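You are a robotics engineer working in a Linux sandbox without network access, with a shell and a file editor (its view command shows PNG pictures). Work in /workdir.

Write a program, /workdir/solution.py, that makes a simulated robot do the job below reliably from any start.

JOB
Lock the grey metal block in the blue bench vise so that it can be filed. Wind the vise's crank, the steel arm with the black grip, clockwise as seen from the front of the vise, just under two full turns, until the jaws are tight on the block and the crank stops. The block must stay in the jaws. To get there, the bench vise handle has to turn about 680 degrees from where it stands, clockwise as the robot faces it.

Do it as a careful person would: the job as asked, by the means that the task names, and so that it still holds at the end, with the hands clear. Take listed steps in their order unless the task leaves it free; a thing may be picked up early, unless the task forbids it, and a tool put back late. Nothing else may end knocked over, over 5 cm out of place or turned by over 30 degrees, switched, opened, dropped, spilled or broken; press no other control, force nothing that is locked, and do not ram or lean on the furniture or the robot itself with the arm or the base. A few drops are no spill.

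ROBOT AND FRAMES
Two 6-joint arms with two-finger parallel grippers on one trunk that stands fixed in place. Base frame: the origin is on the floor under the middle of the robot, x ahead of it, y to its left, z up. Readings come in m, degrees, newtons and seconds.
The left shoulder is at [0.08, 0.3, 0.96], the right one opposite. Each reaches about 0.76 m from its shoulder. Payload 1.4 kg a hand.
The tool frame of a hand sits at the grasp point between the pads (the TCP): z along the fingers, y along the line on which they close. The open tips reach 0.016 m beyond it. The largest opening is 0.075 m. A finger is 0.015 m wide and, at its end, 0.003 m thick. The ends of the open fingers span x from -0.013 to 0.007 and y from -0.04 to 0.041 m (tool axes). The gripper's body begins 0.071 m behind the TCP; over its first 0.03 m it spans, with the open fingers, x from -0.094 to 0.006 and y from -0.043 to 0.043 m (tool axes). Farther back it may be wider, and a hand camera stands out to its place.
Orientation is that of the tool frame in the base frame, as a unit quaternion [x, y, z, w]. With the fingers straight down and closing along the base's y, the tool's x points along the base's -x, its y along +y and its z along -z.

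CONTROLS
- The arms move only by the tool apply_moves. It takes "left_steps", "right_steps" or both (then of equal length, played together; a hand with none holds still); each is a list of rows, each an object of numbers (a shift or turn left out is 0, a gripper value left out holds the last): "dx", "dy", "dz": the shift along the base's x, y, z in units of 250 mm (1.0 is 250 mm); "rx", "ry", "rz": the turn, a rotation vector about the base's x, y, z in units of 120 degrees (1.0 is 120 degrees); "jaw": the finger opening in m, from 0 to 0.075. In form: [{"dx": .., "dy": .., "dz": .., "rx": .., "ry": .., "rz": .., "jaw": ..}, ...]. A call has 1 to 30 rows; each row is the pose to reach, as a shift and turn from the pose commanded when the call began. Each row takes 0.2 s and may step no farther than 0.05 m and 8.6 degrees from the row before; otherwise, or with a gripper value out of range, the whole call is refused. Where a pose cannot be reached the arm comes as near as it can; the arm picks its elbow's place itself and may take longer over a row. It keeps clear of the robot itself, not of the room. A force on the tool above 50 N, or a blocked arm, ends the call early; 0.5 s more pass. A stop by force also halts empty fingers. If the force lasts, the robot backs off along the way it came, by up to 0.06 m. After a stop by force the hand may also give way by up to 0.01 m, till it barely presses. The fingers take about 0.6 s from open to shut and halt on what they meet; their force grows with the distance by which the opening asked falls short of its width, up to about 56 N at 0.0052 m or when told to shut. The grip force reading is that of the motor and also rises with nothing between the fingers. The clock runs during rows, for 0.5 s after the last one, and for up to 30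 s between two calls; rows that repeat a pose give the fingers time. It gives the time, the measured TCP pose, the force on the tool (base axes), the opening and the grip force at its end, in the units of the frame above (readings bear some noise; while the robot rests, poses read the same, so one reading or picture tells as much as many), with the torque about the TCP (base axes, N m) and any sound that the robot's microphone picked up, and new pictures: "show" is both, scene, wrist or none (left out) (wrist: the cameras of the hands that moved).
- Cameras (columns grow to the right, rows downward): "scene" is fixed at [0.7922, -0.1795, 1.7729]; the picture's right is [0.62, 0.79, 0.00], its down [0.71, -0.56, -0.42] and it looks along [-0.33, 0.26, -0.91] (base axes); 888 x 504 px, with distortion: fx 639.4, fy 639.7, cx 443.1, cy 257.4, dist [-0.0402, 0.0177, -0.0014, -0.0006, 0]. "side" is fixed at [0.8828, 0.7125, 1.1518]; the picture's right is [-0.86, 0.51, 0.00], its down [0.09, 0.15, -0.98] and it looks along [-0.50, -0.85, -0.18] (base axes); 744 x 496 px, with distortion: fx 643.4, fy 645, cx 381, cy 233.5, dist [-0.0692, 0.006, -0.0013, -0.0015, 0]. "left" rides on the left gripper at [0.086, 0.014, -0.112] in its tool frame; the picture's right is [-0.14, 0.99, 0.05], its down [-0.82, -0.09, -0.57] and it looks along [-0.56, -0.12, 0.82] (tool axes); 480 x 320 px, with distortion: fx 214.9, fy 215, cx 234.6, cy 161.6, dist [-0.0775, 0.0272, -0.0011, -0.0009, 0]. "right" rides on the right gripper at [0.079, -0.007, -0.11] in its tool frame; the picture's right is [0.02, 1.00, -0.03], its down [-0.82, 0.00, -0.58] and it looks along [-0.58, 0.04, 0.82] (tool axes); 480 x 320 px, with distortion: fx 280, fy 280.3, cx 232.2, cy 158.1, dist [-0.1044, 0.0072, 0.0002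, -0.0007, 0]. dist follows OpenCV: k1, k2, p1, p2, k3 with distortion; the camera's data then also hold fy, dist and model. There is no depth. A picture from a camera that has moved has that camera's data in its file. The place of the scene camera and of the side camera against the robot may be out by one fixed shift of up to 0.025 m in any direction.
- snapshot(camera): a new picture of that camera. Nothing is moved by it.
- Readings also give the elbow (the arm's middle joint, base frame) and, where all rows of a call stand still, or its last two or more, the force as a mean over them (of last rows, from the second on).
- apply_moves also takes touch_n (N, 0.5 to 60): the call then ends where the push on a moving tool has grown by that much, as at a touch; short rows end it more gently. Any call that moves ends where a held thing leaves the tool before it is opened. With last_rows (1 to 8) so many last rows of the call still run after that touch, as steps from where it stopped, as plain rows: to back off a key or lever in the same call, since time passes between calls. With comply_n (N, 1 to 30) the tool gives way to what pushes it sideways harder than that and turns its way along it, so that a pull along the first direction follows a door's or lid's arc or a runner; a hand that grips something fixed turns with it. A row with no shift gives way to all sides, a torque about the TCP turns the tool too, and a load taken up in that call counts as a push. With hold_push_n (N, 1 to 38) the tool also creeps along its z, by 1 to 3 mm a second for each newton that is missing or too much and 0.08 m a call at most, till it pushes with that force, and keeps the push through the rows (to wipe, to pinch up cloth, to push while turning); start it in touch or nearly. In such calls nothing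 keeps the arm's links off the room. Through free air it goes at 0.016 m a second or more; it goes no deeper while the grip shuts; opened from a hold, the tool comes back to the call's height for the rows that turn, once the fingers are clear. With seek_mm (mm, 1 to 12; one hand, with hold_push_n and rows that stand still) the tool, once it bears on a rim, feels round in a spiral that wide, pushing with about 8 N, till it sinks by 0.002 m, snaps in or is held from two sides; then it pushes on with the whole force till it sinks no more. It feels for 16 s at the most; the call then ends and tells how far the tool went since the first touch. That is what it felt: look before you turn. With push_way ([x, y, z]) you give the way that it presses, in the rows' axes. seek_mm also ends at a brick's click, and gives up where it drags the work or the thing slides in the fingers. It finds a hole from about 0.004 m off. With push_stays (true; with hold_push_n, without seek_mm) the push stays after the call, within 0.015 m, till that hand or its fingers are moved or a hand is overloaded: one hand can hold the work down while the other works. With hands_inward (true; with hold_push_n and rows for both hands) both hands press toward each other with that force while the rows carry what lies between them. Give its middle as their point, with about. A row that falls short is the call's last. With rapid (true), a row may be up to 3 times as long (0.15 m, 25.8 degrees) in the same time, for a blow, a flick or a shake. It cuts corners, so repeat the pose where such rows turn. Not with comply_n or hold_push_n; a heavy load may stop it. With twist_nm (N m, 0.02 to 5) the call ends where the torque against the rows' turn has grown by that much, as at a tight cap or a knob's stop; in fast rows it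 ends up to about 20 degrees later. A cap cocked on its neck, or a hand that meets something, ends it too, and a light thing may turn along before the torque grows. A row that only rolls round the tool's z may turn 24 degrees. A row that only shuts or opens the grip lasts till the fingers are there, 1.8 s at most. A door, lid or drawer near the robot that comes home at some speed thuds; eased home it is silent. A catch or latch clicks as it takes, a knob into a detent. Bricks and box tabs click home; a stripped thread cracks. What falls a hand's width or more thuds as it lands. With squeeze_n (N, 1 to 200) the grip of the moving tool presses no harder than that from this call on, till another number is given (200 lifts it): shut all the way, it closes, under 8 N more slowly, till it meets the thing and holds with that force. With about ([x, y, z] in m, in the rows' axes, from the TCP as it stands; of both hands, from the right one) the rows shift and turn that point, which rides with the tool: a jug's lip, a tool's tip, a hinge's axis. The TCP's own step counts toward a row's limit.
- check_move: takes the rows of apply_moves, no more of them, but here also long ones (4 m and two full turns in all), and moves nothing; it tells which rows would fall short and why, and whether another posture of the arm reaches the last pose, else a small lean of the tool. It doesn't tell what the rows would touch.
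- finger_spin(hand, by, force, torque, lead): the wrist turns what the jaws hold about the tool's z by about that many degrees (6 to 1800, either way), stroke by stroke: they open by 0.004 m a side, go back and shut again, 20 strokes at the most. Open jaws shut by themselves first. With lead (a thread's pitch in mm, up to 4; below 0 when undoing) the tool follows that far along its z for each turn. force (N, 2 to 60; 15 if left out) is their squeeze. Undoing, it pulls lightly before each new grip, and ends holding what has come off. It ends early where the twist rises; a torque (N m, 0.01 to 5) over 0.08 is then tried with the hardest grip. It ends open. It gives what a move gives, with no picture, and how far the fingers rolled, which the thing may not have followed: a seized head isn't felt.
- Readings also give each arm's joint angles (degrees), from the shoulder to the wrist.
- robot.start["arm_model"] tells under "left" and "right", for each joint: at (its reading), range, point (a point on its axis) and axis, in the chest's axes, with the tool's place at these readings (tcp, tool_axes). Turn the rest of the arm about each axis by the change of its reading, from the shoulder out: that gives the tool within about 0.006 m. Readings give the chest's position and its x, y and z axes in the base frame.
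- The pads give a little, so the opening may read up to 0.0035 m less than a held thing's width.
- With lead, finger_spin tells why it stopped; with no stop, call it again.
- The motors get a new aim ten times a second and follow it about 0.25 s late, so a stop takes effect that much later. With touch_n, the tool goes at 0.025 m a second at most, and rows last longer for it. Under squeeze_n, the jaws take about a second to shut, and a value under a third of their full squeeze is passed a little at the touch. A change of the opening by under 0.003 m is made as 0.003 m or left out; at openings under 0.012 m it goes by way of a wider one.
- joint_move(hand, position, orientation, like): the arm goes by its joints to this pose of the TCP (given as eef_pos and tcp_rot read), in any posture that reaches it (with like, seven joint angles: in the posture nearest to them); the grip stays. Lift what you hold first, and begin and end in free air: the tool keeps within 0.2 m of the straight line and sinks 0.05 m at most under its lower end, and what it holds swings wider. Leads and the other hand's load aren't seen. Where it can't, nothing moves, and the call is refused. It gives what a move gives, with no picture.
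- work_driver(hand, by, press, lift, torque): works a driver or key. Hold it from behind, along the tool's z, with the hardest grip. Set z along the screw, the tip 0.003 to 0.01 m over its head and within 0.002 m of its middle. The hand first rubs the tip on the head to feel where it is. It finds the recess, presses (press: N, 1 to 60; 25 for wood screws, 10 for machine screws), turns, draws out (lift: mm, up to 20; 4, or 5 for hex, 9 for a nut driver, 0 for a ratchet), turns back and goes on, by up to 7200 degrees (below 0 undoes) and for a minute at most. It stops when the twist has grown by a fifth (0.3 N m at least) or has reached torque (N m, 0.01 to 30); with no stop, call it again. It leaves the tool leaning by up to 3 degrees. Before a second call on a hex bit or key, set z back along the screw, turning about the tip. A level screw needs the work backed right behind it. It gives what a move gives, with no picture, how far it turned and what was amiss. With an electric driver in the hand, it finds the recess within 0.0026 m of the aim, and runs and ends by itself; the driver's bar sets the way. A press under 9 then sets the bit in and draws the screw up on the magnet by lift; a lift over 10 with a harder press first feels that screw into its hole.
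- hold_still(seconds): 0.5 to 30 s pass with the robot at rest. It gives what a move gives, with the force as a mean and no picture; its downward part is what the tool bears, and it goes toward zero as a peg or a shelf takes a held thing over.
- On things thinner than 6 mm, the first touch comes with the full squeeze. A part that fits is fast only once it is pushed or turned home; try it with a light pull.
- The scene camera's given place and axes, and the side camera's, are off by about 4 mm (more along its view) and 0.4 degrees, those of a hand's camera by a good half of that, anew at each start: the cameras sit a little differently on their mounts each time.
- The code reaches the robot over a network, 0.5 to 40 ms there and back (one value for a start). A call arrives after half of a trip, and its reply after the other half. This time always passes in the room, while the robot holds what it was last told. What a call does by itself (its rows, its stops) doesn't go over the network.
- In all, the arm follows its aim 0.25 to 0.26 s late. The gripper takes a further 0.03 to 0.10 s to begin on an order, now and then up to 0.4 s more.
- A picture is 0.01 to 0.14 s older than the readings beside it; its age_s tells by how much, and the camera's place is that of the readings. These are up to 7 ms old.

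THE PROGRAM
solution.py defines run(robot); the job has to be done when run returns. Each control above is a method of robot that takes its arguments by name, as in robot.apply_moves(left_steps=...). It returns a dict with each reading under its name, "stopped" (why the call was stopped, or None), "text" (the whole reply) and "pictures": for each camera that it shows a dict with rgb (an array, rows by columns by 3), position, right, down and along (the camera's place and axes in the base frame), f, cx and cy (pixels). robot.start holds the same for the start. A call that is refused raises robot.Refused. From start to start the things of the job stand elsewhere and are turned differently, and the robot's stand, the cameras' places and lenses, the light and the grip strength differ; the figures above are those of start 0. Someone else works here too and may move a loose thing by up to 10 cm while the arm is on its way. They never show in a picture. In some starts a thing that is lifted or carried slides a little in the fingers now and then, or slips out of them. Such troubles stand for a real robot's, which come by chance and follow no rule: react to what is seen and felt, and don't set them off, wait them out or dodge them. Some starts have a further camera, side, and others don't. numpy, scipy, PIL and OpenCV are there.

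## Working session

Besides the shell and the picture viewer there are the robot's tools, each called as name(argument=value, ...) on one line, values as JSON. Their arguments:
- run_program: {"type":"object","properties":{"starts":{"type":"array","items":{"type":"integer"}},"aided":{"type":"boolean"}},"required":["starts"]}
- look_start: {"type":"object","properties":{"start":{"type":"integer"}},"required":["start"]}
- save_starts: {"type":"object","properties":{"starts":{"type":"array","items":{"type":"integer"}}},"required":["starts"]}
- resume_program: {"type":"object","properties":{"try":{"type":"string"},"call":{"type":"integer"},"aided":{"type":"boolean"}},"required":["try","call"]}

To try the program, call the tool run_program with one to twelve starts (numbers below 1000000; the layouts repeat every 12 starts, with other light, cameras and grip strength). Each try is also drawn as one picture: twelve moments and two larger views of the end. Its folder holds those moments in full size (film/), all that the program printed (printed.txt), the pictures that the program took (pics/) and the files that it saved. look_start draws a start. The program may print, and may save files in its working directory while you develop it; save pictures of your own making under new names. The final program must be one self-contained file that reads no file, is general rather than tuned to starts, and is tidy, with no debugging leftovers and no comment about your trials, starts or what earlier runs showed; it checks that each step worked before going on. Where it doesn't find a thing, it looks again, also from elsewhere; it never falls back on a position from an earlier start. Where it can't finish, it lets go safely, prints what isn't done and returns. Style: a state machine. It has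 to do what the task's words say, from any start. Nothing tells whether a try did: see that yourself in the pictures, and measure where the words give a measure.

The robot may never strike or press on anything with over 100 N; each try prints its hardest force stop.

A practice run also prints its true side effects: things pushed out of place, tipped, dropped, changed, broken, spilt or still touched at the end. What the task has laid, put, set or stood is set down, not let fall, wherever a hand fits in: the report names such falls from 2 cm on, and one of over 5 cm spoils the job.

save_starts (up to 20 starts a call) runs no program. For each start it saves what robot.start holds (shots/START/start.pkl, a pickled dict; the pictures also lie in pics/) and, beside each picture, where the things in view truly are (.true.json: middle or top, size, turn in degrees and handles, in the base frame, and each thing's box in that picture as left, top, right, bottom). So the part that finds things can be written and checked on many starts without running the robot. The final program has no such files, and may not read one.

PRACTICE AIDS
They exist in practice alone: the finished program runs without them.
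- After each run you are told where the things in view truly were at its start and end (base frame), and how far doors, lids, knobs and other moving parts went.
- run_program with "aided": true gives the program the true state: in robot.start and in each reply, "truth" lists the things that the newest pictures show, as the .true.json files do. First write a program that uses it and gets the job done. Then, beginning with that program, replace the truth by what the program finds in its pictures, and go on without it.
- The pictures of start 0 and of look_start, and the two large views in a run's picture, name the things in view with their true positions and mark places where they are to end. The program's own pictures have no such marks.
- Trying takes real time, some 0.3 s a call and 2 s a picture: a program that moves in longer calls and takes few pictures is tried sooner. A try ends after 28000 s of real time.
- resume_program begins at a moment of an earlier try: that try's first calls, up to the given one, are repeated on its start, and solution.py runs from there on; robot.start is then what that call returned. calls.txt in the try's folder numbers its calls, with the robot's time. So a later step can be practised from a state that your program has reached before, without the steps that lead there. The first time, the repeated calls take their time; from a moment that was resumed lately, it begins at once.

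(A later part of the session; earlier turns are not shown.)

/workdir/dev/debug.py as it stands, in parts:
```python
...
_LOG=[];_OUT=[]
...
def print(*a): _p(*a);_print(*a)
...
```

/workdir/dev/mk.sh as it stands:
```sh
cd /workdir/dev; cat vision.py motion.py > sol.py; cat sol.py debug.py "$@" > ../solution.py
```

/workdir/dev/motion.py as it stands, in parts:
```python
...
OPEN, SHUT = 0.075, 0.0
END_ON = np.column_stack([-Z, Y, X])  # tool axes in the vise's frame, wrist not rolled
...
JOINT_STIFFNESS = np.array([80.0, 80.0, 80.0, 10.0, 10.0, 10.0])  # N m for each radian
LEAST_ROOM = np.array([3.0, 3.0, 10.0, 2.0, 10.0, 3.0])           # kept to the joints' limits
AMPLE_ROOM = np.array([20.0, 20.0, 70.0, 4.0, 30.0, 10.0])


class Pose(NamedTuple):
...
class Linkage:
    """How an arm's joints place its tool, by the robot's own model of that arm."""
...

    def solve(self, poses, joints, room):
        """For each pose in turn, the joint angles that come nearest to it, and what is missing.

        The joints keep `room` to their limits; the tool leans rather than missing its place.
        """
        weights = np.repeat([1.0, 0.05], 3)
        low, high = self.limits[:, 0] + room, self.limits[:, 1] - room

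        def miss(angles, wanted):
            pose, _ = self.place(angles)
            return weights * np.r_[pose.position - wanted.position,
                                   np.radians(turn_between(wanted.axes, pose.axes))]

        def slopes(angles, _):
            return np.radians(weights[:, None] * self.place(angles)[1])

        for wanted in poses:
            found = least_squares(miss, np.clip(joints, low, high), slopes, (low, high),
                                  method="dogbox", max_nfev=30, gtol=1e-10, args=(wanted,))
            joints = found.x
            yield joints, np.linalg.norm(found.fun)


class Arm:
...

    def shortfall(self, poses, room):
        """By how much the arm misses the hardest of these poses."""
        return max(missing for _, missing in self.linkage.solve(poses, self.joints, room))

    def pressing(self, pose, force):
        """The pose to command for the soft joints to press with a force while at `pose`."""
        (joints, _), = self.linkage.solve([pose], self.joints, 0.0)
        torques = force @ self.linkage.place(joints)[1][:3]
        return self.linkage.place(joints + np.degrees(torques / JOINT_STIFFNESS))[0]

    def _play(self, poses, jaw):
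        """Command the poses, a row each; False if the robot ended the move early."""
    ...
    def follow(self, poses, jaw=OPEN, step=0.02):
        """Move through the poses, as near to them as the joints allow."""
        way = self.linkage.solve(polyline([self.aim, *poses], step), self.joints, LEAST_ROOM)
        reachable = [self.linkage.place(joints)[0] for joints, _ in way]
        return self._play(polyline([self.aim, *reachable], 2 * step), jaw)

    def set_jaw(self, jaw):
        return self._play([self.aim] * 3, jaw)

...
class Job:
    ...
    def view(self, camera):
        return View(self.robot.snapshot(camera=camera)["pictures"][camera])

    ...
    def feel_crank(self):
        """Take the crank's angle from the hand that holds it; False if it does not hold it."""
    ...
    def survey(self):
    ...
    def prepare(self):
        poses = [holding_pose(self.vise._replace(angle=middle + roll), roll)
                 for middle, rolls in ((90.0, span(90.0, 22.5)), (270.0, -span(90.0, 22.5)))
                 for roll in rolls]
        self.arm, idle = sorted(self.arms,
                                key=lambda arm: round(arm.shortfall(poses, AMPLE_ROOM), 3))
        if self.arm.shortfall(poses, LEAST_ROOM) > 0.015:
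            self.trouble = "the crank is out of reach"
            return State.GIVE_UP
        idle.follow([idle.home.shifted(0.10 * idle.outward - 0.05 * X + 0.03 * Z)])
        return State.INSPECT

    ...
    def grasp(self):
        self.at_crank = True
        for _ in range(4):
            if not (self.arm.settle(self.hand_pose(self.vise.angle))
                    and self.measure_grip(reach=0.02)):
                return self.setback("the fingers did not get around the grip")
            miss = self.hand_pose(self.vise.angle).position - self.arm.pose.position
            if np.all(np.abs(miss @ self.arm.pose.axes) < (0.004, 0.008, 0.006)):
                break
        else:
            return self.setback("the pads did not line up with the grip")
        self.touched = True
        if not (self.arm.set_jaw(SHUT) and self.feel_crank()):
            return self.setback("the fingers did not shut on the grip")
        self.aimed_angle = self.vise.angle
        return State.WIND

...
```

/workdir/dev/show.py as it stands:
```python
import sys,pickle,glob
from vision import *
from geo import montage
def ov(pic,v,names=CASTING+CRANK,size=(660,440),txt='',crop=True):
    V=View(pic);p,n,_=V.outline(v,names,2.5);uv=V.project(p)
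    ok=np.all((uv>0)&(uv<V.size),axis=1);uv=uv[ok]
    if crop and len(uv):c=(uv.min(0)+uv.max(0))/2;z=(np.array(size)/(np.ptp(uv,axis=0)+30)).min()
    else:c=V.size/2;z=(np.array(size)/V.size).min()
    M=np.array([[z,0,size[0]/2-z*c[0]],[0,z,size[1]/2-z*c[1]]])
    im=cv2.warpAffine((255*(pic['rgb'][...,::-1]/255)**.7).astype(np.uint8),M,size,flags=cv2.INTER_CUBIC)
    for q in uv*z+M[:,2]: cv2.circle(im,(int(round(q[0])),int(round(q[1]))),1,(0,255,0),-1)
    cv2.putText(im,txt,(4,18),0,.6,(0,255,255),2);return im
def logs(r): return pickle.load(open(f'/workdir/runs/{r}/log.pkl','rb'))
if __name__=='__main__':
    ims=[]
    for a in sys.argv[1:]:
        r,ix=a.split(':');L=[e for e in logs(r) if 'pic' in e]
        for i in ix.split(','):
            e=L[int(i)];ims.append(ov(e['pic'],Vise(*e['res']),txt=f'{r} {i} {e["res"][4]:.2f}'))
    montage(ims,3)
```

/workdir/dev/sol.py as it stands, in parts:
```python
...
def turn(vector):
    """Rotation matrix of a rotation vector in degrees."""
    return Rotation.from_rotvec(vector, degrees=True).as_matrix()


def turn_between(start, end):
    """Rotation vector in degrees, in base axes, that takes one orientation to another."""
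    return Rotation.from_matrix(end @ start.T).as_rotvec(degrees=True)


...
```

```bash
cd /workdir; cut -c1-200 runs/012_start4/log.txt; tail -22 runs/012_start1/log.txt | cut -c1-200; grep -n -B3 -A3 '!!' runs/012_start1/log.txt | cut -c1-200
```

```text
    find_vise [582.8   4.1 948. ] 0.75
  0.0 survey    r ang 0.0 [0.0] err [0. 0. 0.] rot [0. 0. 0.] F [-0.3  0.1 -0.4] op 75.0 eff 0.0 tilt [57.3 -0.4] O [582.8   4.1 948. ]
  3.1 prepare   l ang 0.0 [0.0] err [0. 0. 0.] rot [0. 0. 0.] F [-0.4 -0.3  0.2] op 75.0 eff 0.0 tilt [57.3  0.3] O [582.8   4.1 948. ]
    find_vise_near match 0.61 crank 0.80 dgrip [ 14.3 -20.2  16.1] drot [-3.2  0.3 -0.1] ang 0.7 in tool [-54.9  67.9 175. ]
  7.9 inspect   l ang 0.7 [0.0] err [-0.8  1.4 -0.2] rot [ 0.   0.2 -0.1] F [-1.6  4.1 -2.9] op 75.0 eff 0.0 tilt [42.3 -0.5] O [597.5 -10.8 968.4]
    find_grip match 0.73 crank 0.59 dgrip [ 7.4 14.5 -1.2] drot [ 0.1 -2.  -2.1] ang 0.7 in tool [-21.    2.9  82. ]
 12.6 approach  l ang 0.7 [0.0] err [-1.9 -2.2  2.7] rot [ 0.3  0.2 -0.5] F [-1.7  0.8  2.5] op 75.0 eff 0.0 tilt [ 0.2 -0.5] O [604.8   3.8 968.1]
    find_grip match 0.72 crank 0.45 dgrip [-7.5 -3.3 -2.4] drot [ 0.1 -2.8 -3.1] ang 0.7 in tool [-0.7  1.7 -6.3]
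    find_grip match 0.71 crank 0.50 dgrip [-2.5 -2.9  0.3] drot [ 0.3 -2.9 -2.1] ang 0.7 in tool [-1.8 -2.  -2.8]
 18.3 grasp     l ang -0.5 [-0.5] err [ 2.  -0.5 -1.7] rot [ 0.2  0.1 -0.1] F [ 2.  -1.4 -0.5] op 22.1 eff 0.0 tilt [ 0.1 -0.1] O [594.8  -2.2 965.5]
 20.0 wind      l ang 27.9 [25.8] err [ 4.7  2.9 -2.4] rot [-1.9 -0.4  0.6] F [ 8.4 -3.  -5.6] op 21.8 eff 0.0 tilt [-0.4  0.6] O [130.1 -60.4 127.6  65.4]
 21.5 wind      l ang 56.1 [53.2] err [ 5.2  4.8 -2.7] rot [-2.5 -0.3  0.9] F [ 4.7 -0.6 -3.4] op 21.8 eff 0.0 tilt [-0.3  0.9] O [119.2 -47.3 132.3  37.5]
 23.0 wind      l ang 83.5 [80.5] err [ 5.   6.7 -3.9] rot [-3.   0.2  0.9] F [ 1.9  0.4 -4.4] op 21.6 eff 0.0 tilt [0.2 0.9] O [104.9 -38.6 138.1   9.7]
 24.5 wind      l ang 109.7 [106.9] err [ 4.7  9.  -5.8] rot [-3.6  0.6  1.1] F [-0.9 -1.9 -6.1] op 21.6 eff 0.0 tilt [0.6 1.1] O [ 90.5 -35.1 143.1 -17.7]
 26.1 wind      l ang 132.9 [130.7] err [  4.2  10.6 -10.1] rot [-5.   0.7  1.6] F [-0.9 -2.2 -4.2] op 21.6 eff 0.0 tilt [0.7 1.6] O [ 79.8 -36.  145.5 -43.2]
 27.4 wind      l ang 154.2 [152.8] err [  3.3  11.5 -13. ] rot [-4.7  0.6  2.9] F [-1.5 -2.8 -4.9] op 21.6 eff 0.1 tilt [0.7 2.9] O [ 74.  -39.4 145.5 -66.9]
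 28.7 wind      l ang 175.4 [175.1] err [  3.3  11.6 -14.1] rot [-3.1  0.8  3.5] F [ 1.8 -1.3 -2.4] op 21.6 eff 0.3 tilt [0.8 3.5] O [ 72.  -42.9 144.9 -88.7]
 28.7 wind      l ang 175.4 [175.1] err [  3.3  11.6 -14.1] rot [-3.1  0.8  3.5] F [ 1.8 -1.3 -2.4] op 21.6 eff 0.3 tilt [0.8 3.5] O [ 72.  -42.9 144.9 -88.7]
 29.4 press0    l ang 175.4 [175.1] err [ 3.3 11.1 -8.1] rot [-3.5  1.   3.5] F [ 1.6  1.6 -0.2] op 21.6 eff 0.3 tilt [0.8 3.5] O [ 72.  -42.8 144.9 -88.8]
 31.0 open_hand l ang 175.4 [175.1] err [ 1.1  0.9 -4.1] rot [-1.1  0.4  0.5] F [ 0.8  2.1 -0.8] op 75.0 eff 0.3 tilt [0.1 0.5] O [597.7  -2.1 965.5]
 36.7 regrip    l ang 175.4 [175.1] err [-2.2  0.5 -2.1] rot [0.5 0.  0.1] F [-2.1 -0.6 -2.7] op 75.0 eff 0.3 tilt [0.  0.1] O [597.7  -2.1 965.5]
    find_grip match 0.80 crank 0.80 dgrip [ 1.3 -0.   3.5] drot [-0.1 -2.1  0.3] ang 175.4 in tool [-2.5 -4.3  3.7]
 39.8 grasp     l ang 175.3 [176.1] err [-2.6 -0.3 -2.4] rot [-0.  -0.   0.1] F [-3.8 -4.  -0.4] op 21.8 eff 0.3 tilt [-0.   0.1] O [599.   -2.6 965.6]
 41.5 wind      l ang 201.9 [202.9] err [-1.8 -1.1 -8.7] rot [-2.6  0.6 -0.5] F [-1.1 -0.9 -1.5] op 21.8 eff 0.0 tilt [ 0.3 -0.5] O [ 98.6 -59.3 143.6  70. ]
 43.0 wind      l ang 227.5 [229.0] err [-1.7 -1.6 -7.4] rot [-2.1  0.3 -0.2] F [-0.9  0.1 -0.5] op 21.6 eff 0.0 tilt [ 0.3 -0.2] O [101.7 -63.2 142.1  43.6]
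 44.6 wind      l ang 252.2 [254.2] err [-1.6 -2.2 -8.5] rot [-2.2  0.2 -0.6] F [-0.8 -1.  -0.7] op 21.6 eff 0.0 tilt [ 0.3 -0.6] O [105.7 -67.7 140.7  17.8]
 46.1 wind      l ang 277.5 [279.3] err [-1.5 -3.4 -7.8] rot [-1.9  0.2 -0.9] F [ 2.5 -1.2 -5.4] op 21.8 eff 0.0 tilt [ 0.2 -0.9] O [110.4 -70.9 138.8  -7.3]
 47.6 wind      l ang 302.9 [304.2] err [-1.6 -3.9 -7.6] rot [-2.4 -0.1 -0.9] F [ 1.8 -3.1 -5.3] op 21.8 eff 0.0 tilt [-0.1 -0.9] O [114.8 -72.3 136.9 -32.1]
 49.1 wind      l ang 329.3 [330.0] err [-1.8 -4.6 -5.9] rot [-2.4 -0.3 -0.9] F [ 3.3 -5.3 -3.3] op 21.8 eff 0.0 tilt [-0.3 -0.9] O [118.2 -71.  135.3 -57.4]
 50.6 wind      l ang 355.6 [356.1] err [-1.8 -4.9 -6. ] rot [-2.7 -0.4 -0.4] F [ 2.5 -4.1 -1. ] op 21.8 eff 0.0 tilt [-0.4 -0.5] O [119.3 -67.4 134.8 -83.3]
 50.6 wind      l ang 355.6 [356.1] err [-1.8 -4.9 -6. ] rot [-2.7 -0.4 -0.4] F [ 2.5 -4.1 -1. ] op 21.8 eff 0.0 tilt [-0.4 -0.5] O [119.3 -67.4 134.8 -83.3]
 51.4 press0    l ang 355.6 [356.5] err [-2.1 -4.5 -7.5] rot [-2.1  0.1 -0.4] F [-0.  -1.9 -0. ] op 21.8 eff 0.0 tilt [-0.5 -0.5] O [119.3 -67.3 134.9 -83.8]
 52.9 open_hand l ang 355.6 [356.5] err [-0.4 -1.4 -5.7] rot [-0.3  0.1  0. ] F [ 0.9 -1.7 -2.2] op 74.8 eff 0.0 tilt [-0.4 -0. ] O [602.   -2.4 965.6]
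 58.6 regrip    l ang 355.6 [356.5] err [-1.9  0.1  0.2] rot [0.4 0.1 0. ] F [-3.6  2.2  2.8] op 74.8 eff 0.0 tilt [0.1 0. ] O [602.   -2.4 965.6]
    find_grip match 0.75 crank 0.56 dgrip [2.4 4.8 2.5] drot [ 0.1 -2.8 -3.2] ang 355.6 in tool [-8.  -2.9  6.5]
 61.0 grasp     l ang 355.9 [356.2] err [-1.8  0.6  0.6] rot [0.1 0.1 0.1] F [-1.9  0.9  0.4] op 21.8 eff 0.0 tilt [0.1 0.1] O [604.4   2.1 965.4]
 62.7 wind      l ang 386.1 [384.1] err [-3.5 -2.6  0.2] rot [-2.1 -0.6 -0.2] F [-5.7  2.8 -2.2] op 21.8 eff 0.0 tilt [-0.6 -0.2] O [130.5 -61.9 126.   69.3]
 64.4 wind      l ang 417.1 [413.8] err [-2.5 -0.2  1.4] rot [-2.3 -0.4  0.1] F [-3.5  2.1 -1.3] op 21.6 eff 0.0 tilt [-0.5  0.1] O [119.2 -46.9 131.2  39.5]
 66.2 wind      l ang 447.7 [443.8] err [-2.2  2.7  1. ] rot [-2.5  0.1  0.5] F [-3.8 -0.3 -1.2] op 21.6 eff 0.0 tilt [0.1 0.5] O [103.8 -37.9 137.9   8.7]
 67.9 wind      l ang 476.1 [472.8] err [-2.5  5.6 -2.4] rot [-3.4  0.5  0.6] F [-5.9 -3.8 -7.1] op 21.6 eff 0.0 tilt [0.5 0.6] O [ 88.5 -34.4 143.3 -21.4]
 69.4 wind      l ang 502.2 [500.1] err [-3.   7.7 -5.9] rot [-3.9  0.8  0.9] F [-4.9 -5.  -3.7] op 21.6 eff 0.0 tilt [0.8 0.9] O [ 77.  -35.7 146.2 -49.8]
 71.1 wind      l ang 526.9 [526.0] err [-3.4  8.5 -7.9] rot [-3.2  0.8  1.7] F [-8.2 -9.1 -4.7] op 21.6 eff 0.0 tilt [0.9 1.7] O [ 71.8 -40.4 146.4 -76.8]
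 72.2 wind      l ang 540.1 [540.1] err [-3.7  8.6 -8.9] rot [-2.7  0.7  1.8] F [-5.3 -5.6 -1.1] op 21.6 eff 0.0 tilt [0.8 1.8] O [ 71.4 -43.2 146.2 -90.5]
 72.2 wind      l ang 540.1 [540.1] err [-3.7  8.6 -8.9] rot [-2.7  0.7  1.8] F [-5.3 -5.6 -1.1] op 21.6 eff 0.0 tilt [0.8 1.8] O [ 71.4 -43.2 146.2 -90.5]
 73.0 press0    l ang 540.1 [540.1] err [-3.5  8.8 -8.2] rot [-3.4  1.   1.8] F [-3.  -1.9 -0.5] op 21.6 eff 0.0 tilt [0.7 1.8] O [ 71.4 -43.2 146.2 -90.5]
 74.5 open_hand l ang 540.1 [540.1] err [-0.9  2.4 -6.9] rot [-1.   0.5  0.6] F [ 0.1  0.6 -1.2] op 74.5 eff 0.0 tilt [0.2 0.5] O [607.5   2.3 965.4]
 80.2 regrip    l ang 540.1 [540.1] err [-1.7  1.1 -5.1] rot [0.1 0.1 0.3] F [-1.  -1.4 -0.2] op 74.5 eff 0.0 tilt [0.1 0.3] O [607.5   2.3 965.4]
    find_grip match 0.81 crank 0.81 dgrip [-0.4 -1.9  3.5] drot [-0.1 -2.3 -3.3] ang 540.1 in tool [-1.9 -3.9  1.6]
 83.7 grasp     l ang 540.3 [541.0] err [-1.7  0.9 -4.8] rot [-0.   0.1  0.2] F [-2.5 -1.9 -1.5] op 21.8 eff 0.0 tilt [0.1 0.2] O [607.1   0.1 965.5]
 85.4 wind      l ang 565.1 [567.0] err [ 0.3 -1.9 -8.6] rot [-2.4  0.4 -0.5] F [-0.4  2.4 -0.3] op 21.8 eff 0.0 tilt [ 0.4 -0.5] O [ 97.6 -59.2 142.2  65.3]
 87.0 wind      l ang 589.8 [592.3] err [ 0.1 -3.1 -8.7] rot [-1.5  0.5 -0.3] F [ 3.1  1.1 -3.3] op 21.6 eff 0.0 tilt [ 0.5 -0.3] O [100.7 -63.1 140.7  39.5]
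 88.5 wind      l ang 614.0 [617.0] err [ 0.2 -4.7 -9.5] rot [-1.8  0.5 -0.9] F [ 4.8  1.  -6.9] op 21.8 eff 0.0 tilt [ 0.5 -0.9] O [104.7 -67.7 139.2  14.6]
 90.0 wind      l ang 639.1 [642.1] err [ 0.4 -6.6 -8. ] rot [-1.6  0.5 -1.3] F [ 6.  -2.2 -9.2] op 21.8 eff 0.0 tilt [ 0.5 -1.3] O [109.5 -70.7 136.9  -9.9]
 90.9 wind      l ang 649.3 [651.8] err [ 0.4 -7.6 -7.8] rot [-2.2  0.5 -1.3] F [ 6.2 -2.4 -8.3] op 21.8 eff 0.0 tilt [ 0.5 -1.3] O [111.3 -71.1 136.  -19.2]
 91.8 wind      l ang 659.6 [662.0] err [ 0.5 -8.  -7.6] rot [-2.5  0.3 -1.5] F [ 6.4 -3.9 -7.5] op 21.8 eff 0.0 tilt [ 0.3 -1.5] O [113.  -71.6 135.3 -29.3]
 92.8 wind      l ang 668.7 [670.6] err [ 0.3 -7.9 -9.7] rot [-4.3  0.2 -1.8] F [ 5.2 -5.2 -5.9] op 21.8 eff 0.0 tilt [ 0.2 -1.8] O [114.3 -71.8 134.5 -37.9]
 93.7 wind      l ang 675.0 [676.6] err [  0.2  -7.5 -14.2] rot [-5.5  0.8 -1.7] F [ 4.8 -5.2 -5.9] op 22.1 eff 0.1 tilt [ 0.7 -1.8] O [115.3 -70.8 133.7 -45.3]
 94.6 wind      l ang 676.7 [677.7] err [ -0.2  -5.9 -22.4] rot [-4.9  2.5 -2.2] F [ 6.  -4.8 -9.5] op 22.4 eff 0.1 tilt [ 2.2 -2.3] O [116.  -69.9 131.9 -51.3]
 95.7 press8    l ang 676.7 [677.8] err [ -6.9  -1.3 -47.6] rot [ 1.3 10.2 -3.6] F [-2.5 -1.7 -2.2] op 22.4 eff 0.1 tilt [ 1.6 -2.1] O [115.8 -70.3 132.5 -51.9]
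 96.6 press12   l ang 678.0 [678.3] err [ -8.4   0.6 -69.1] rot [ 3.9 13.7 -4.2] F [ 1.6 -1.3 -9.9] op 22.1 eff 0.1 tilt [ 1.  -1.9] O [115.6 -70.4 133.1 -52.9]
 97.8 press16   l ang 679.5 [679.1] err [ -8.1   2.  -90.3] rot [ 6.5 17.2 -4.8] F [  0.1  -4.  -13.5] op 22.1 eff 0.1 tilt [ 0.6 -1.7] O [115.6 -70.7 133.3 -54. ]
 98.9 press20   l ang 681.4 [679.9] err [  -6.9    2.8 -112.2] rot [ 9.6 20.5 -5.6] F [  4.5  -3.7 -21.7] op 22.1 eff 0.1 tilt [ 0.  -1.8] O [115.7 -70.9 133.5 -55.1]
 98.9 tighten   l ang 683.4 [679.9] err [  -6.9   -1.2 -112.2] rot [ 9.6 20.3 -6.3] F [  4.5  -4.5 -21.5] op 22.1 eff 0.1 tilt [-0.  -1.8] O [609.5   0.3 965.5]
101.2 press0    l ang 683.4 [680.0] err [ -0.9  -7.8 -15.5] rot [-2.6  1.9 -2.3] F [ 3.5 -4.6 -3.6] op 22.1 eff 0.1 tilt [ 1.3 -2.2] O [115.8 -70.4 132.7 -54.6]
102.7 open_hand l ang 683.4 [680.0] err [ 0.7  0.5 -5.2] rot [-0.6  0.5 -0.3] F [ 3.3 -1.2 -3.1] op 74.5 eff 0.1 tilt [-0.1 -0.3] O [609.5   0.3 965.5]
104.4 let_go    l ang 683.4 [680.0] err [ 2.3  3.3 -4.9] rot [-0.   0.6  0.4] F [ 2.3 -1.  -3.6] op 74.5 eff 0.1 tilt [0.  0.5] O [609.5   0.3 965.5]
    find_vise_near match 0.61 crank 0.70 dgrip [ 4.7 -7.3 -1.9] drot [ 1.2 -1.1 -0.3] ang -39.5 in tool [  9.8  56.5 227.3]
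107.7 verify    l ang 680.5 [680.0] err [-0.9 -1.6  2.6] rot [-0.  -0.1 -1. ] F [-3.1  6.8 -0.1] op 74.5 eff 0.1 tilt [32.9 26.9] O [610.5  -6.6 962.8]
Done: the crank stopped after 680 degrees.
114.0 finish    l ang 680.5 [680.0] err [-0.  -2.1 -0.2] rot [ 0.1 -0.3  0. ] F [-3.2 -1.6 -0.1] op 74.5 eff 0.1 tilt [43.9 36.8] O [610.5  -6.6 962.8]
 83.3 regrip    l ang 547.5 [545.3] err [-1.8 -0.1 -7.6] rot [-2.5 -0.5 -1.1] F [-0.6 -0.4 -3.6] op 75.1 eff 0.0 tilt [-0.5 -1. ] O [ 602.8 -123.5  978.8]
    find_grip match 0.84 crank 0.84 dgrip [-2.6 -3.6  3.2] drot [-0.9 -3.8 -0.2] ang 547.5 in tool [ 0.1 -5.1 -0.2]
    find_grip match 0.82 crank 0.82 dgrip [-2.1 -2.3  1.2] drot [-0.6 -3.7 -0.4] ang 545.4 in tool [-1.4 -3.9 -0.1]
 88.2 grasp     l ang 546.8 [546.3] err [ 0.5 -1.7  6.8] rot [-2.3 -1.1 -1.1] F [-1.6 -1.4  0.1] op 23.2 eff 0.0 tilt [-1.1 -1.1] O [ 598.2 -129.2  978.2]
 90.1 wind      l ang 574.4 [574.7] err [ 1.6 -1.6 -4. ] rot [-5.6 -0.5 -1.3] F [ 4.3  3.3 -1.8] op 22.3 eff 0.0 tilt [-0.4 -1.2] O [ 76.1 -45.  139.4  63.6]
 91.8 wind      l ang 603.0 [604.3] err [ 3.4 -2.6 -2.2] rot [-4.5 -0.5 -1.7] F [ 9.6  4.  -8.8] op 22.1 eff 0.0 tilt [-0.5 -1.7] O [ 81.6 -51.6 137.7  33.8]
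 93.3 wind      l ang 630.9 [633.1] err [ 3.2 -2.3 -3.5] rot [-4.7 -0.4 -2. ] F [ 8.5 -0.  -8.2] op 21.8 eff 0.0 tilt [-0.3 -2.1] O [ 88.3 -57.3 134.9   4.5]
 94.9 wind      l ang 658.7 [661.1] err [ 4.  -3.3 -3.6] rot [-4.9 -1.1 -2.3] F [10.9 -4.4 -8.2] op 21.8 eff 0.0 tilt [-1.1 -2.4] O [ 94.  -60.3 132.5 -23.6]
 96.0 wind      l ang 669.1 [672.1] err [ 2.8 -4.5 -7.6] rot [-7.2 -1.  -2.7] F [ 13.8  -5.2 -10.2] op 21.8 eff 0.0 tilt [-1.1 -2.9] O [ 96.3 -61.1 131.1 -34.4]
 96.9 wind      l ang 676.8 [678.9] err [  3.4  -3.5 -11.9] rot [-10.8  -1.1  -2.8] F [ 14.4  -6.3 -11.7] op 21.8 eff 0.0 tilt [-1.3 -3. ] O [ 97.5 -61.3 130.3 -41.3]
 97.8 wind      l ang 679.0 [680.7] err [  3.7  -1.7 -20.8] rot [-13.3   0.2  -3.1] F [10.6 -4.7 -8. ] op 22.3 eff 0.0 tilt [-0.1 -3.5] O [ 98.2 -60.4 128.8 -45.8]
 99.2 press8    l ang 679.0 [680.7] err [ -5.    7.7 -55.7] rot [ 0.9  8.7 -4.2] F [  7.8  -1.3 -12.8] op 22.1 eff 0.0 tilt [-0.6 -3.3] O [ 98.3 -60.7 129.  -45.6]
100.3 press12   l ang 681.1 [680.7] err [ -6.9  12.4 -85.3] rot [ 4.3 12.8 -4.7] F [  6.7  -4.2 -13. ] op 22.1 eff 0.0 tilt [-1.1 -3.2] O [ 98.3 -60.9 129.1 -45.8]
101.4 press16   l ang 682.4 [680.7] err [  -6.4   14.8 -113.1] rot [ 7.1 16.9 -5.2] F [  9.1  -2.2 -19. ] op 22.1 eff 0.0 tilt [-1.5 -3.2] O [ 98.3 -61.1 129.1 -45.9]
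101.4 tighten   l ang 683.9 [680.7] err [  -6.4   11.7 -113.4] rot [ 7.1 16.7 -5.7] F [  9.1  -2.7 -18.9] op 22.1 eff 0.0 tilt [-1.6 -3.2] O [ 600.4 -129.4  978.2]
103.8 press0    l ang 683.9 [680.7] err [  3.2  -3.6 -15.4] rot [-3.2  0.5 -3.9] F [ 13.9  -5.4 -10. ] op 22.3 eff 0.0 tilt [-0.2 -4. ] O [ 98.8 -60.8 128.  -44.9]
105.3 open_hand l ang 683.9 [680.7] err [-0.3  2.4 -6. ] rot [-2.6 -0.6 -1.1] F [ 2.2 -1.  -3.7] op 75.1 eff 0.0 tilt [-1.3 -1.2] O [ 600.4 -129.4  978.2]
107.0 let_go    l ang 683.9 [680.7] err [ 0.1  5.1 -5.8] rot [-2.4 -0.6 -0.5] F [ 5.4 -0.3 -5.5] op 75.1 eff 0.0 tilt [-1.2 -0.5] O [ 600.4 -129.4  978.2]
    find_vise_near match 0.66 crank 0.68 dgrip [ 10.4 -14.  -10.4] drot [-0.4 -1.4  0.3] ang -39.7 in tool [ 27.1  63.3 233.4]
110.6 verify    l ang 680.3 [680.7] err [ 0.  -2.5  1.1] rot [-0.3 -0.6 -0.2] F [-1.7  0.1 -0. ] op 75.1 eff 0.0 tilt [32.1 22.7] O [ 607.5 -138.5  968.2]
Done: the crank stopped after 682 degrees.
117.7 finish    l ang 680.3 [680.7] err [-0.3 -0.4  0.1] rot [ 0.  -0.2 -0.3] F [-4.8 -1.2 -1. ] op 75.1 eff 0.0 tilt [43.8 37. ] O [ 607.5 -138.5  968.2]
29- 51.6 wind      l ang 363.1 [366.2] err [ 2.9 -3.9 -4.8] rot [-3.3 -1.4 -0.9] F [ 8.1 -5.5 -5.6] op 22.0 eff 0.0 tilt [-1.5 -0.9] O [100.5 -54.8 130.4 -89.3]
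30- 51.6 wind      l ang 363.1 [366.2] err [ 2.9 -3.9 -4.8] rot [-3.3 -1.4 -0.9] F [ 8.1 -5.5 -5.6] op 22.0 eff 0.0 tilt [-1.5 -0.9] O [100.5 -54.8 130.4 -89.3]
31- 52.5 press0    l ang 363.1 [366.5] err [ 2.3 -4.3 -9. ] rot [-2.3 -0.9 -0.9] F [ 3.2 -3.5 -3.4] op 22.0 eff 0.0 tilt [-1.6 -1. ] O [100.5 -54.7 130.3 -89.4]
32:    !! apply_moves ["left hand out of reach, approached as far as the arm can: row 1 (row 1: the arm can't take that pose from this posture; short by 0.0 m and 3.0 degrees)"]
33-The left arm halted: out of reach.
34- 54.5 open_hand l ang 363.1 [366.4] err [ 3.2 -3.6 -9.8] rot [-2.6 -0.9 -0.9] F [-0.9  0.4 -0.6] op 75.1 eff 0.0 tilt [-1.6 -1. ] O [ 595.  -129.1  978.2]
35- 60.2 regrip    l ang 363.1 [366.4] err [-0.7 -0.2  7.4] rot [-2.7  0.6  1. ] F [ 0.3 -0.4  3.3] op 75.1 eff 0.0 tilt [0.6 0.9] O [ 595.  -129.1  978.2]
```

```bash
cd /workdir/dev; python3 - <<'E'
s=open('motion.py').read()
import re
s=s.replace('''LEAST_ROOM = np.array([3.0, 3.0, 10.0, 2.0, 10.0, 3.0])           # kept to the joints' limits
AMPLE_ROOM = np.array([20.0, 20.0, 70.0, 4.0, 30.0, 10.0])
''','''JOINT_ROOM = np.array([3.0, 3.0, 10.0, 2.0, 10.0, 3.0])           # kept to the joints' limits
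''')
s=s.replace('''    def solve(self, poses, joints, room):
        """For each pose in turn, the joint angles that come nearest to it, and what is missing.

        The joints keep `room` to their limits; the tool leans rather than missing its place.
        """
        weights = np.repeat([1.0, 0.05], 3)
        low, high = self.limits[:, 0] + room, self.limits[:, 1] - room
''','''    def solve(self, poses, joints):
        """For each pose in turn, the joint angles that come nearest to it, and what is missing.

        Where a joint is at its limit, the tool leans rather than missing its place.
        """
        weights = np.repeat([1.0, 0.05], 3)
        low, high = self.limits[:, 0] + JOINT_ROOM, self.limits[:, 1] - JOINT_ROOM
''')
s=s.replace("def shortfall(self, poses, room):","def shortfall(self, poses):").replace("solve(poses, self.joints, room)","solve(poses, self.joints)").replace("solve([pose], self.joints, 0.0)","solve([pose], self.joints)").replace("self.joints, LEAST_ROOM)","self.joints)")
s=s.replace('''        self.arm, idle = sorted(self.arms,
                                key=lambda arm: round(arm.shortfall(poses, AMPLE_ROOM), 3))
        if self.arm.shortfall(poses, LEAST_ROOM) > 0.015:
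''','''        elbow_room = self.vise.origin - 0.5 * self.vise.axes[:, 0]
        idle, self.arm = sorted(self.arms, key=lambda arm: arm.outward @ elbow_room)
        if self.arm.shortfall(poses) > 0.015:
''').replace("elbow_room = self.vise.origin - 0.5 *","wrist = self.vise.origin - 0.3 *").replace("@ elbow_room","@ wrist")
s=s.replace('''        return self._play([self.aim] * 3, jaw)''','''        self._play([self.aim] * 3, jaw)''')
s=s.replace('''        if not (self.arm.set_jaw(SHUT) and self.feel_crank()):''','''        self.arm.set_jaw(SHUT)
        if not self.feel_crank():''')
open('motion.py','w').write(s)
E
cat > exp_views.py <<'E'
def _main():
    J=_J;J.survey()
    for arm in J.arms:
        J.arm=arm
        for i,((x,out,z),pitch) in enumerate((((0.38, 0.12, 1.14), 68.0), ((0.36, 0.0, 1.08), 58.0))):
            arm.follow([Pose(X * x + arm.outward * out + Z * z, turn(Y * pitch) @ END_ON)])
            _LOG.append(dict(kind='look',i=i,pic=J.view(arm.hand).picture,guess=tuple(J.vise),tcp=tuple(arm.pose),truth=_R.truth,hand=arm.hand,q=arm.joints))
        for i,(place,pitch) in enumerate((((-0.21, 0.0, 0.11), 48.0), ((-0.17, 0.03, 0.15), 62.0),((-0.13, 0.0, 0.15), 68.0),((-0.17, -0.03, 0.12), 55.0), ((-0.20, 0.03, 0.07), 38.0))):
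            arm.follow([Pose(J.vise.origin + J.vise.axes @ place,J.vise.axes @ turn(Y * pitch) @ END_ON)])
            _LOG.append(dict(kind='view',i=i,pic=J.view(arm.hand).picture,guess=tuple(J.vise),tcp=tuple(arm.pose),truth=_R.truth,hand=arm.hand,q=arm.joints))
        arm.follow([arm.home])
E
sh mk.sh exp_views.py; cat > t3.py <<'E'
from sol import *
from show import logs
import sys
np.set_printoptions(suppress=True,precision=2,linewidth=200)
for r in sys.argv[1:]:
    L=logs(r);st=L[0]['start'];D=[];T=[];E=[]
    for e in L:
        if e['kind']=='state' and e['name'] in('press','wind'):
            K=Linkage(st,e['hand']);p,J=K.place(e['q']);E.append(np.r_[(p.position-e['pose'][0])*1000,turn_between(e['pose'][1],p.axes)])
            (qa,_),=K.solve([Pose(*e['aim'])],e['q']);(qm,_),=K.solve([Pose(*e['pose'])],e['q'])
            D.append(np.radians(qa-qm));T.append(-J.T@np.r_[e['F'],e['T']])
    D=np.array(D);T=np.array(T)
    print(r,'K',np.array([np.polyfit(D[:,i],T[:,i],1)[0] for i in range(6)]),'corr',np.array([np.corrcoef(D[:,i],T[:,i])[0,1] for i in range(6)]),'Tmax',np.abs(T).max(0),'fk err',np.abs(E).max(0))
E
python3 t3.py 012_start1 012_start4
```

```text
012_start1 K [95.71 31.32 27.55  6.9   4.85  6.45] corr [0.66 0.62 0.55 0.63 0.2  0.82] Tmax [4.17 6.52 3.71 1.46 2.44 1.64] fk err [0.56 0.62 0.75 0.14 0.13 0.13]
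012_start4 K [96.65 48.39 72.05  6.1   7.97  7.49] corr [0.92 0.81 0.82 0.69 0.49 0.73] Tmax [6.31 6.17 2.95 1.77 2.76 0.98] fk err [0.48 0.41 0.69 0.13 0.17 0.15]
```

run_program(starts=[12,13,14,15,16,17,18,19,20,21,22,23], aided=true)

```text
start 12: the program ran to its end; ended at 35 s after 30 calls; force stops 0; side effects: none; picture: runs/013_start12/film.png
truly, at the start (base frame, m): bench vise handle middle [0.605, 0.071, 0.947], turned to -180.0 degrees (shut -4620.0, open 2880.0); aluminium block middle [0.74, 0.036, 0.997], turned -89.0 degrees; bench vise jaw middle [0.728, 0.036, 0.966], slid to -0.003 (shut -0.077, open 0.048)
truly, at the end (base frame, m): bench vise handle middle [0.605, 0.071, 0.947], turned to -180.0 degrees (shut -4620.0, open 2880.0); aluminium block middle [0.74, 0.036, 0.997], turned -89.0 degrees; bench vise jaw middle [0.728, 0.036, 0.966], slid to -0.003 (shut -0.077, open 0.048)
truly, parts that move: bench vise handle turns from -4620 (shut) to 2880 (open) degrees: -180 at the start, -180 to -180 on the way, -180 at the end; bench vise jaw slides from -77 (shut) to 48 (open) mm: -3 at the start, -3 to -3 on the way, -3 at the end

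start 13: the program ran to its end; ended at 35 s after 30 calls; force stops 0; side effects: none; picture: runs/013_start13/film.png
truly, at the start (base frame, m): bench vise handle middle [0.555, -0.088, 0.958], turned to -180.0 degrees (shut -4620.0, open 2880.0); aluminium block middle [0.685, -0.14, 1.008], turned -97.0 degrees; bench vise jaw middle [0.673, -0.139, 0.977], slid to -0.003 (shut -0.077, open 0.048)
truly, at the end (base frame, m): bench vise handle middle [0.555, -0.088, 0.958], turned to -180.0 degrees (shut -4620.0, open 2880.0); aluminium block middle [0.685, -0.14, 1.008], turned -97.0 degrees; bench vise jaw middle [0.673, -0.139, 0.977], slid to -0.003 (shut -0.077, open 0.048)
truly, parts that move: bench vise handle turns from -4620 (shut) to 2880 (open) degrees: -180 at the start, -180 to -180 on the way, -180 at the end; bench vise jaw slides from -77 (shut) to 48 (open) mm: -3 at the start, -3 to -3 on the way, -3 at the end

start 14: the program ran to its end; ended at 35 s after 30 calls; force stops 0; side effects: none; picture: runs/013_start14/film.png
truly, at the start (base frame, m): bench vise handle middle [0.609, 0.029, 0.948], turned to -180.0 degrees (shut -4620.0, open 2880.0); aluminium block middle [0.74, -0.017, 0.998], turned -94.0 degrees; bench vise jaw middle [0.728, -0.016, 0.966], slid to -0.003 (shut -0.077, open 0.048)
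truly, at the end (base frame, m): bench vise handle middle [0.609, 0.029, 0.948], turned to -180.0 degrees (shut -4620.0, open 2880.0); aluminium block middle [0.74, -0.017, 0.998], turned -94.0 degrees; bench vise jaw middle [0.728, -0.016, 0.966], slid to -0.003 (shut -0.077, open 0.048)
truly, parts that move: bench vise handle turns from -4620 (shut) to 2880 (open) degrees: -180 at the start, -180 to -180 on the way, -180 at the end; bench vise jaw slides from -77 (shut) to 48 (open) mm: -3 at the start, -3 to -3 on the way, -3 at the end

start 15: the program ran to its end; ended at 35 s after 30 calls; force stops 0; side effects: none; picture: runs/013_start15/film.png
truly, at the start (base frame, m): bench vise handle middle [0.606, -0.085, 0.958], turned to -180.0 degrees (shut -4620.0, open 2880.0); aluminium block middle [0.736, -0.136, 1.008], turned -96.0 degrees; bench vise jaw middle [0.724, -0.135, 0.976], slid to -0.003 (shut -0.077, open 0.048)
truly, at the end (base frame, m): bench vise handle middle [0.606, -0.085, 0.958], turned to -180.0 degrees (shut -4620.0, open 2880.0); aluminium block middle [0.736, -0.136, 1.008], turned -96.0 degrees; bench vise jaw middle [0.724, -0.135, 0.976], slid to -0.003 (shut -0.077, open 0.048)
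truly, parts that move: bench vise handle turns from -4620 (shut) to 2880 (open) degrees: -180 at the start, -180 to -180 on the way, -180 at the end; bench vise jaw slides from -77 (shut) to 48 (open) mm: -3 at the start, -3 to -3 on the way, -3 at the end

start 16: the program ran to its end; ended at 34 s after 30 calls; force stops 0; side effects: none; picture: runs/013_start16/film.png
truly, at the start (base frame, m): bench vise handle middle [0.556, 0.03, 0.959], turned to -180.0 degrees (shut -4620.0, open 2880.0); aluminium block middle [0.693, 0.002, 1.009], turned -86.0 degrees; bench vise jaw middle [0.681, 0.001, 0.977], slid to -0.003 (shut -0.077, open 0.048)
truly, at the end (base frame, m): bench vise handle middle [0.556, 0.03, 0.959], turned to -180.0 degrees (shut -4620.0, open 2880.0); aluminium block middle [0.693, 0.002, 1.009], turned -86.0 degrees; bench vise jaw middle [0.681, 0.001, 0.977], slid to -0.003 (shut -0.077, open 0.048)
truly, parts that move: bench vise handle turns from -4620 (shut) to 2880 (open) degrees: -180 at the start, -180 to -180 on the way, -180 at the end; bench vise jaw slides from -77 (shut) to 48 (open) mm: -3 at the start, -3 to -3 on the way, -3 at the end

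start 17: the program ran to its end; ended at 34 s after 30 calls; force stops 0; side effects: none; picture: runs/013_start17/film.png
truly, at the start (base frame, m): bench vise handle middle [0.612, -0.004, 0.945], turned to -180.0 degrees (shut -4620.0, open 2880.0); aluminium block middle [0.742, -0.056, 0.995], turned -96.0 degrees; bench vise jaw middle [0.73, -0.055, 0.963], slid to -0.003 (shut -0.077, open 0.048)
truly, at the end (base frame, m): bench vise handle middle [0.612, -0.004, 0.945], turned to -180.0 degrees (shut -4620.0, open 2880.0); aluminium block middle [0.742, -0.056, 0.995], turned -96.0 degrees; bench vise jaw middle [0.73, -0.055, 0.963], slid to -0.003 (shut -0.077, open 0.048)
truly, parts that move: bench vise handle turns from -4620 (shut) to 2880 (open) degrees: -180 at the start, -180 to -180 on the way, -180 at the end; bench vise jaw slides from -77 (shut) to 48 (open) mm: -3 at the start, -3 to -3 on the way, -3 at the end

start 18: the program ran to its end; ended at 34 s after 30 calls; force stops 0; side effects: none; picture: runs/013_start18/film.png
truly, at the start (base frame, m): bench vise handle middle [0.6, 0.043, 0.955], turned to -180.0 degrees (shut -4620.0, open 2880.0); aluminium block middle [0.734, 0.004, 1.005], turned -91.0 degrees; bench vise jaw middle [0.722, 0.004, 0.973], slid to -0.003 (shut -0.077, open 0.048)
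truly, at the end (base frame, m): bench vise handle middle [0.6, 0.043, 0.955], turned to -180.0 degrees (shut -4620.0, open 2880.0); aluminium block middle [0.734, 0.004, 1.005], turned -91.0 degrees; bench vise jaw middle [0.722, 0.004, 0.973], slid to -0.003 (shut -0.077, open 0.048)
truly, parts that move: bench vise handle turns from -4620 (shut) to 2880 (open) degrees: -180 at the start, -180 to -180 on the way, -180 at the end; bench vise jaw slides from -77 (shut) to 48 (open) mm: -3 at the start, -3 to -3 on the way, -3 at the end

start 19: the program ran to its end; ended at 34 s after 30 calls; force stops 0; side effects: none; picture: runs/013_start19/film.png
truly, at the start (base frame, m): bench vise handle middle [0.567, -0.021, 0.959], turned to -180.0 degrees (shut -4620.0, open 2880.0); aluminium block middle [0.702, -0.059, 1.009], turned -90.0 degrees; bench vise jaw middle [0.69, -0.059, 0.978], slid to -0.003 (shut -0.077, open 0.048)
truly, at the end (base frame, m): bench vise handle middle [0.567, -0.021, 0.959], turned to -180.0 degrees (shut -4620.0, open 2880.0); aluminium block middle [0.702, -0.059, 1.009], turned -90.0 degrees; bench vise jaw middle [0.69, -0.059, 0.978], slid to -0.003 (shut -0.077, open 0.048)
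truly, parts that move: bench vise handle turns from -4620 (shut) to 2880 (open) degrees: -180 at the start, -180 to -180 on the way, -180 at the end; bench vise jaw slides from -77 (shut) to 48 (open) mm: -3 at the start, -3 to -3 on the way, -3 at the end

start 20: the program ran to its end; ended at 36 s after 30 calls; force stops 0; side effects: none; picture: runs/013_start20/film.png
truly, at the start (base frame, m): bench vise handle middle [0.621, -0.04, 0.946], turned to -180.0 degrees (shut -4620.0, open 2880.0); aluminium block middle [0.753, -0.086, 0.996], turned -94.0 degrees; bench vise jaw middle [0.741, -0.085, 0.964], slid to -0.003 (shut -0.077, open 0.048)
truly, at the end (base frame, m): bench vise handle middle [0.621, -0.04, 0.946], turned to -180.0 degrees (shut -4620.0, open 2880.0); aluminium block middle [0.753, -0.086, 0.996], turned -94.0 degrees; bench vise jaw middle [0.741, -0.085, 0.964], slid to -0.003 (shut -0.077, open 0.048)
truly, parts that move: bench vise handle turns from -4620 (shut) to 2880 (open) degrees: -180 at the start, -180 to -180 on the way, -180 at the end; bench vise jaw slides from -77 (shut) to 48 (open) mm: -3 at the start, -3 to -3 on the way, -3 at the end

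start 21: the program ran to its end; ended at 36 s after 30 calls; force stops 0; side effects: none; picture: runs/013_start21/film.png
truly, at the start (base frame, m): bench vise handle middle [0.639, 0.0, 0.954], turned to -180.0 degrees (shut -4620.0, open 2880.0); aluminium block middle [0.769, -0.051, 1.004], turned -96.0 degrees; bench vise jaw middle [0.757, -0.05, 0.972], slid to -0.003 (shut -0.077, open 0.048)
truly, at the end (base frame, m): bench vise handle middle [0.639, 0.0, 0.954], turned to -180.0 degrees (shut -4620.0, open 2880.0); aluminium block middle [0.769, -0.051, 1.004], turned -96.0 degrees; bench vise jaw middle [0.757, -0.05, 0.972], slid to -0.003 (shut -0.077, open 0.048)
truly, parts that move: bench vise handle turns from -4620 (shut) to 2880 (open) degrees: -180 at the start, -180 to -180 on the way, -180 at the end; bench vise jaw slides from -77 (shut) to 48 (open) mm: -3 at the start, -3 to -3 on the way, -3 at the end

start 22: the program ran to its end; ended at 36 s after 30 calls; force stops 0; side effects: none; picture: runs/013_start22/film.png
truly, at the start (base frame, m): bench vise handle middle [0.609, -0.069, 0.946], turned to -180.0 degrees (shut -4620.0, open 2880.0); aluminium block middle [0.74, -0.117, 0.996], turned -95.0 degrees; bench vise jaw middle [0.728, -0.116, 0.964], slid to -0.003 (shut -0.077, open 0.048)
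truly, at the end (base frame, m): bench vise handle middle [0.609, -0.069, 0.946], turned to -180.0 degrees (shut -4620.0, open 2880.0); aluminium block middle [0.74, -0.117, 0.996], turned -95.0 degrees; bench vise jaw middle [0.728, -0.116, 0.964], slid to -0.003 (shut -0.077, open 0.048)
truly, parts that move: bench vise handle turns from -4620 (shut) to 2880 (open) degrees: -180 at the start, -180 to -180 on the way, -180 at the end; bench vise jaw slides from -77 (shut) to 48 (open) mm: -3 at the start, -3 to -3 on the way, -3 at the end

start 23: the program ran to its end; ended at 34 s after 30 calls; force stops 0; side effects: none; picture: runs/013_start23/film.png
truly, at the start (base frame, m): bench vise handle middle [0.626, 0.01, 0.956], turned to -180.0 degrees (shut -4620.0, open 2880.0); aluminium block middle [0.757, -0.04, 1.006], turned -96.0 degrees; bench vise jaw middle [0.745, -0.039, 0.974], slid to -0.003 (shut -0.077, open 0.048)
truly, at the end (base frame, m): bench vise handle middle [0.626, 0.01, 0.956], turned to -180.0 degrees (shut -4620.0, open 2880.0); aluminium block middle [0.757, -0.04, 1.006], turned -96.0 degrees; bench vise jaw middle [0.745, -0.039, 0.974], slid to -0.003 (shut -0.077, open 0.048)
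truly, parts that move: bench vise handle turns from -4620 (shut) to 2880 (open) degrees: -180 at the start, -180 to -180 on the way, -180 at the end; bench vise jaw slides from -77 (shut) to 48 (open) mm: -3 at the start, -3 to -3 on the way, -3 at the end
```

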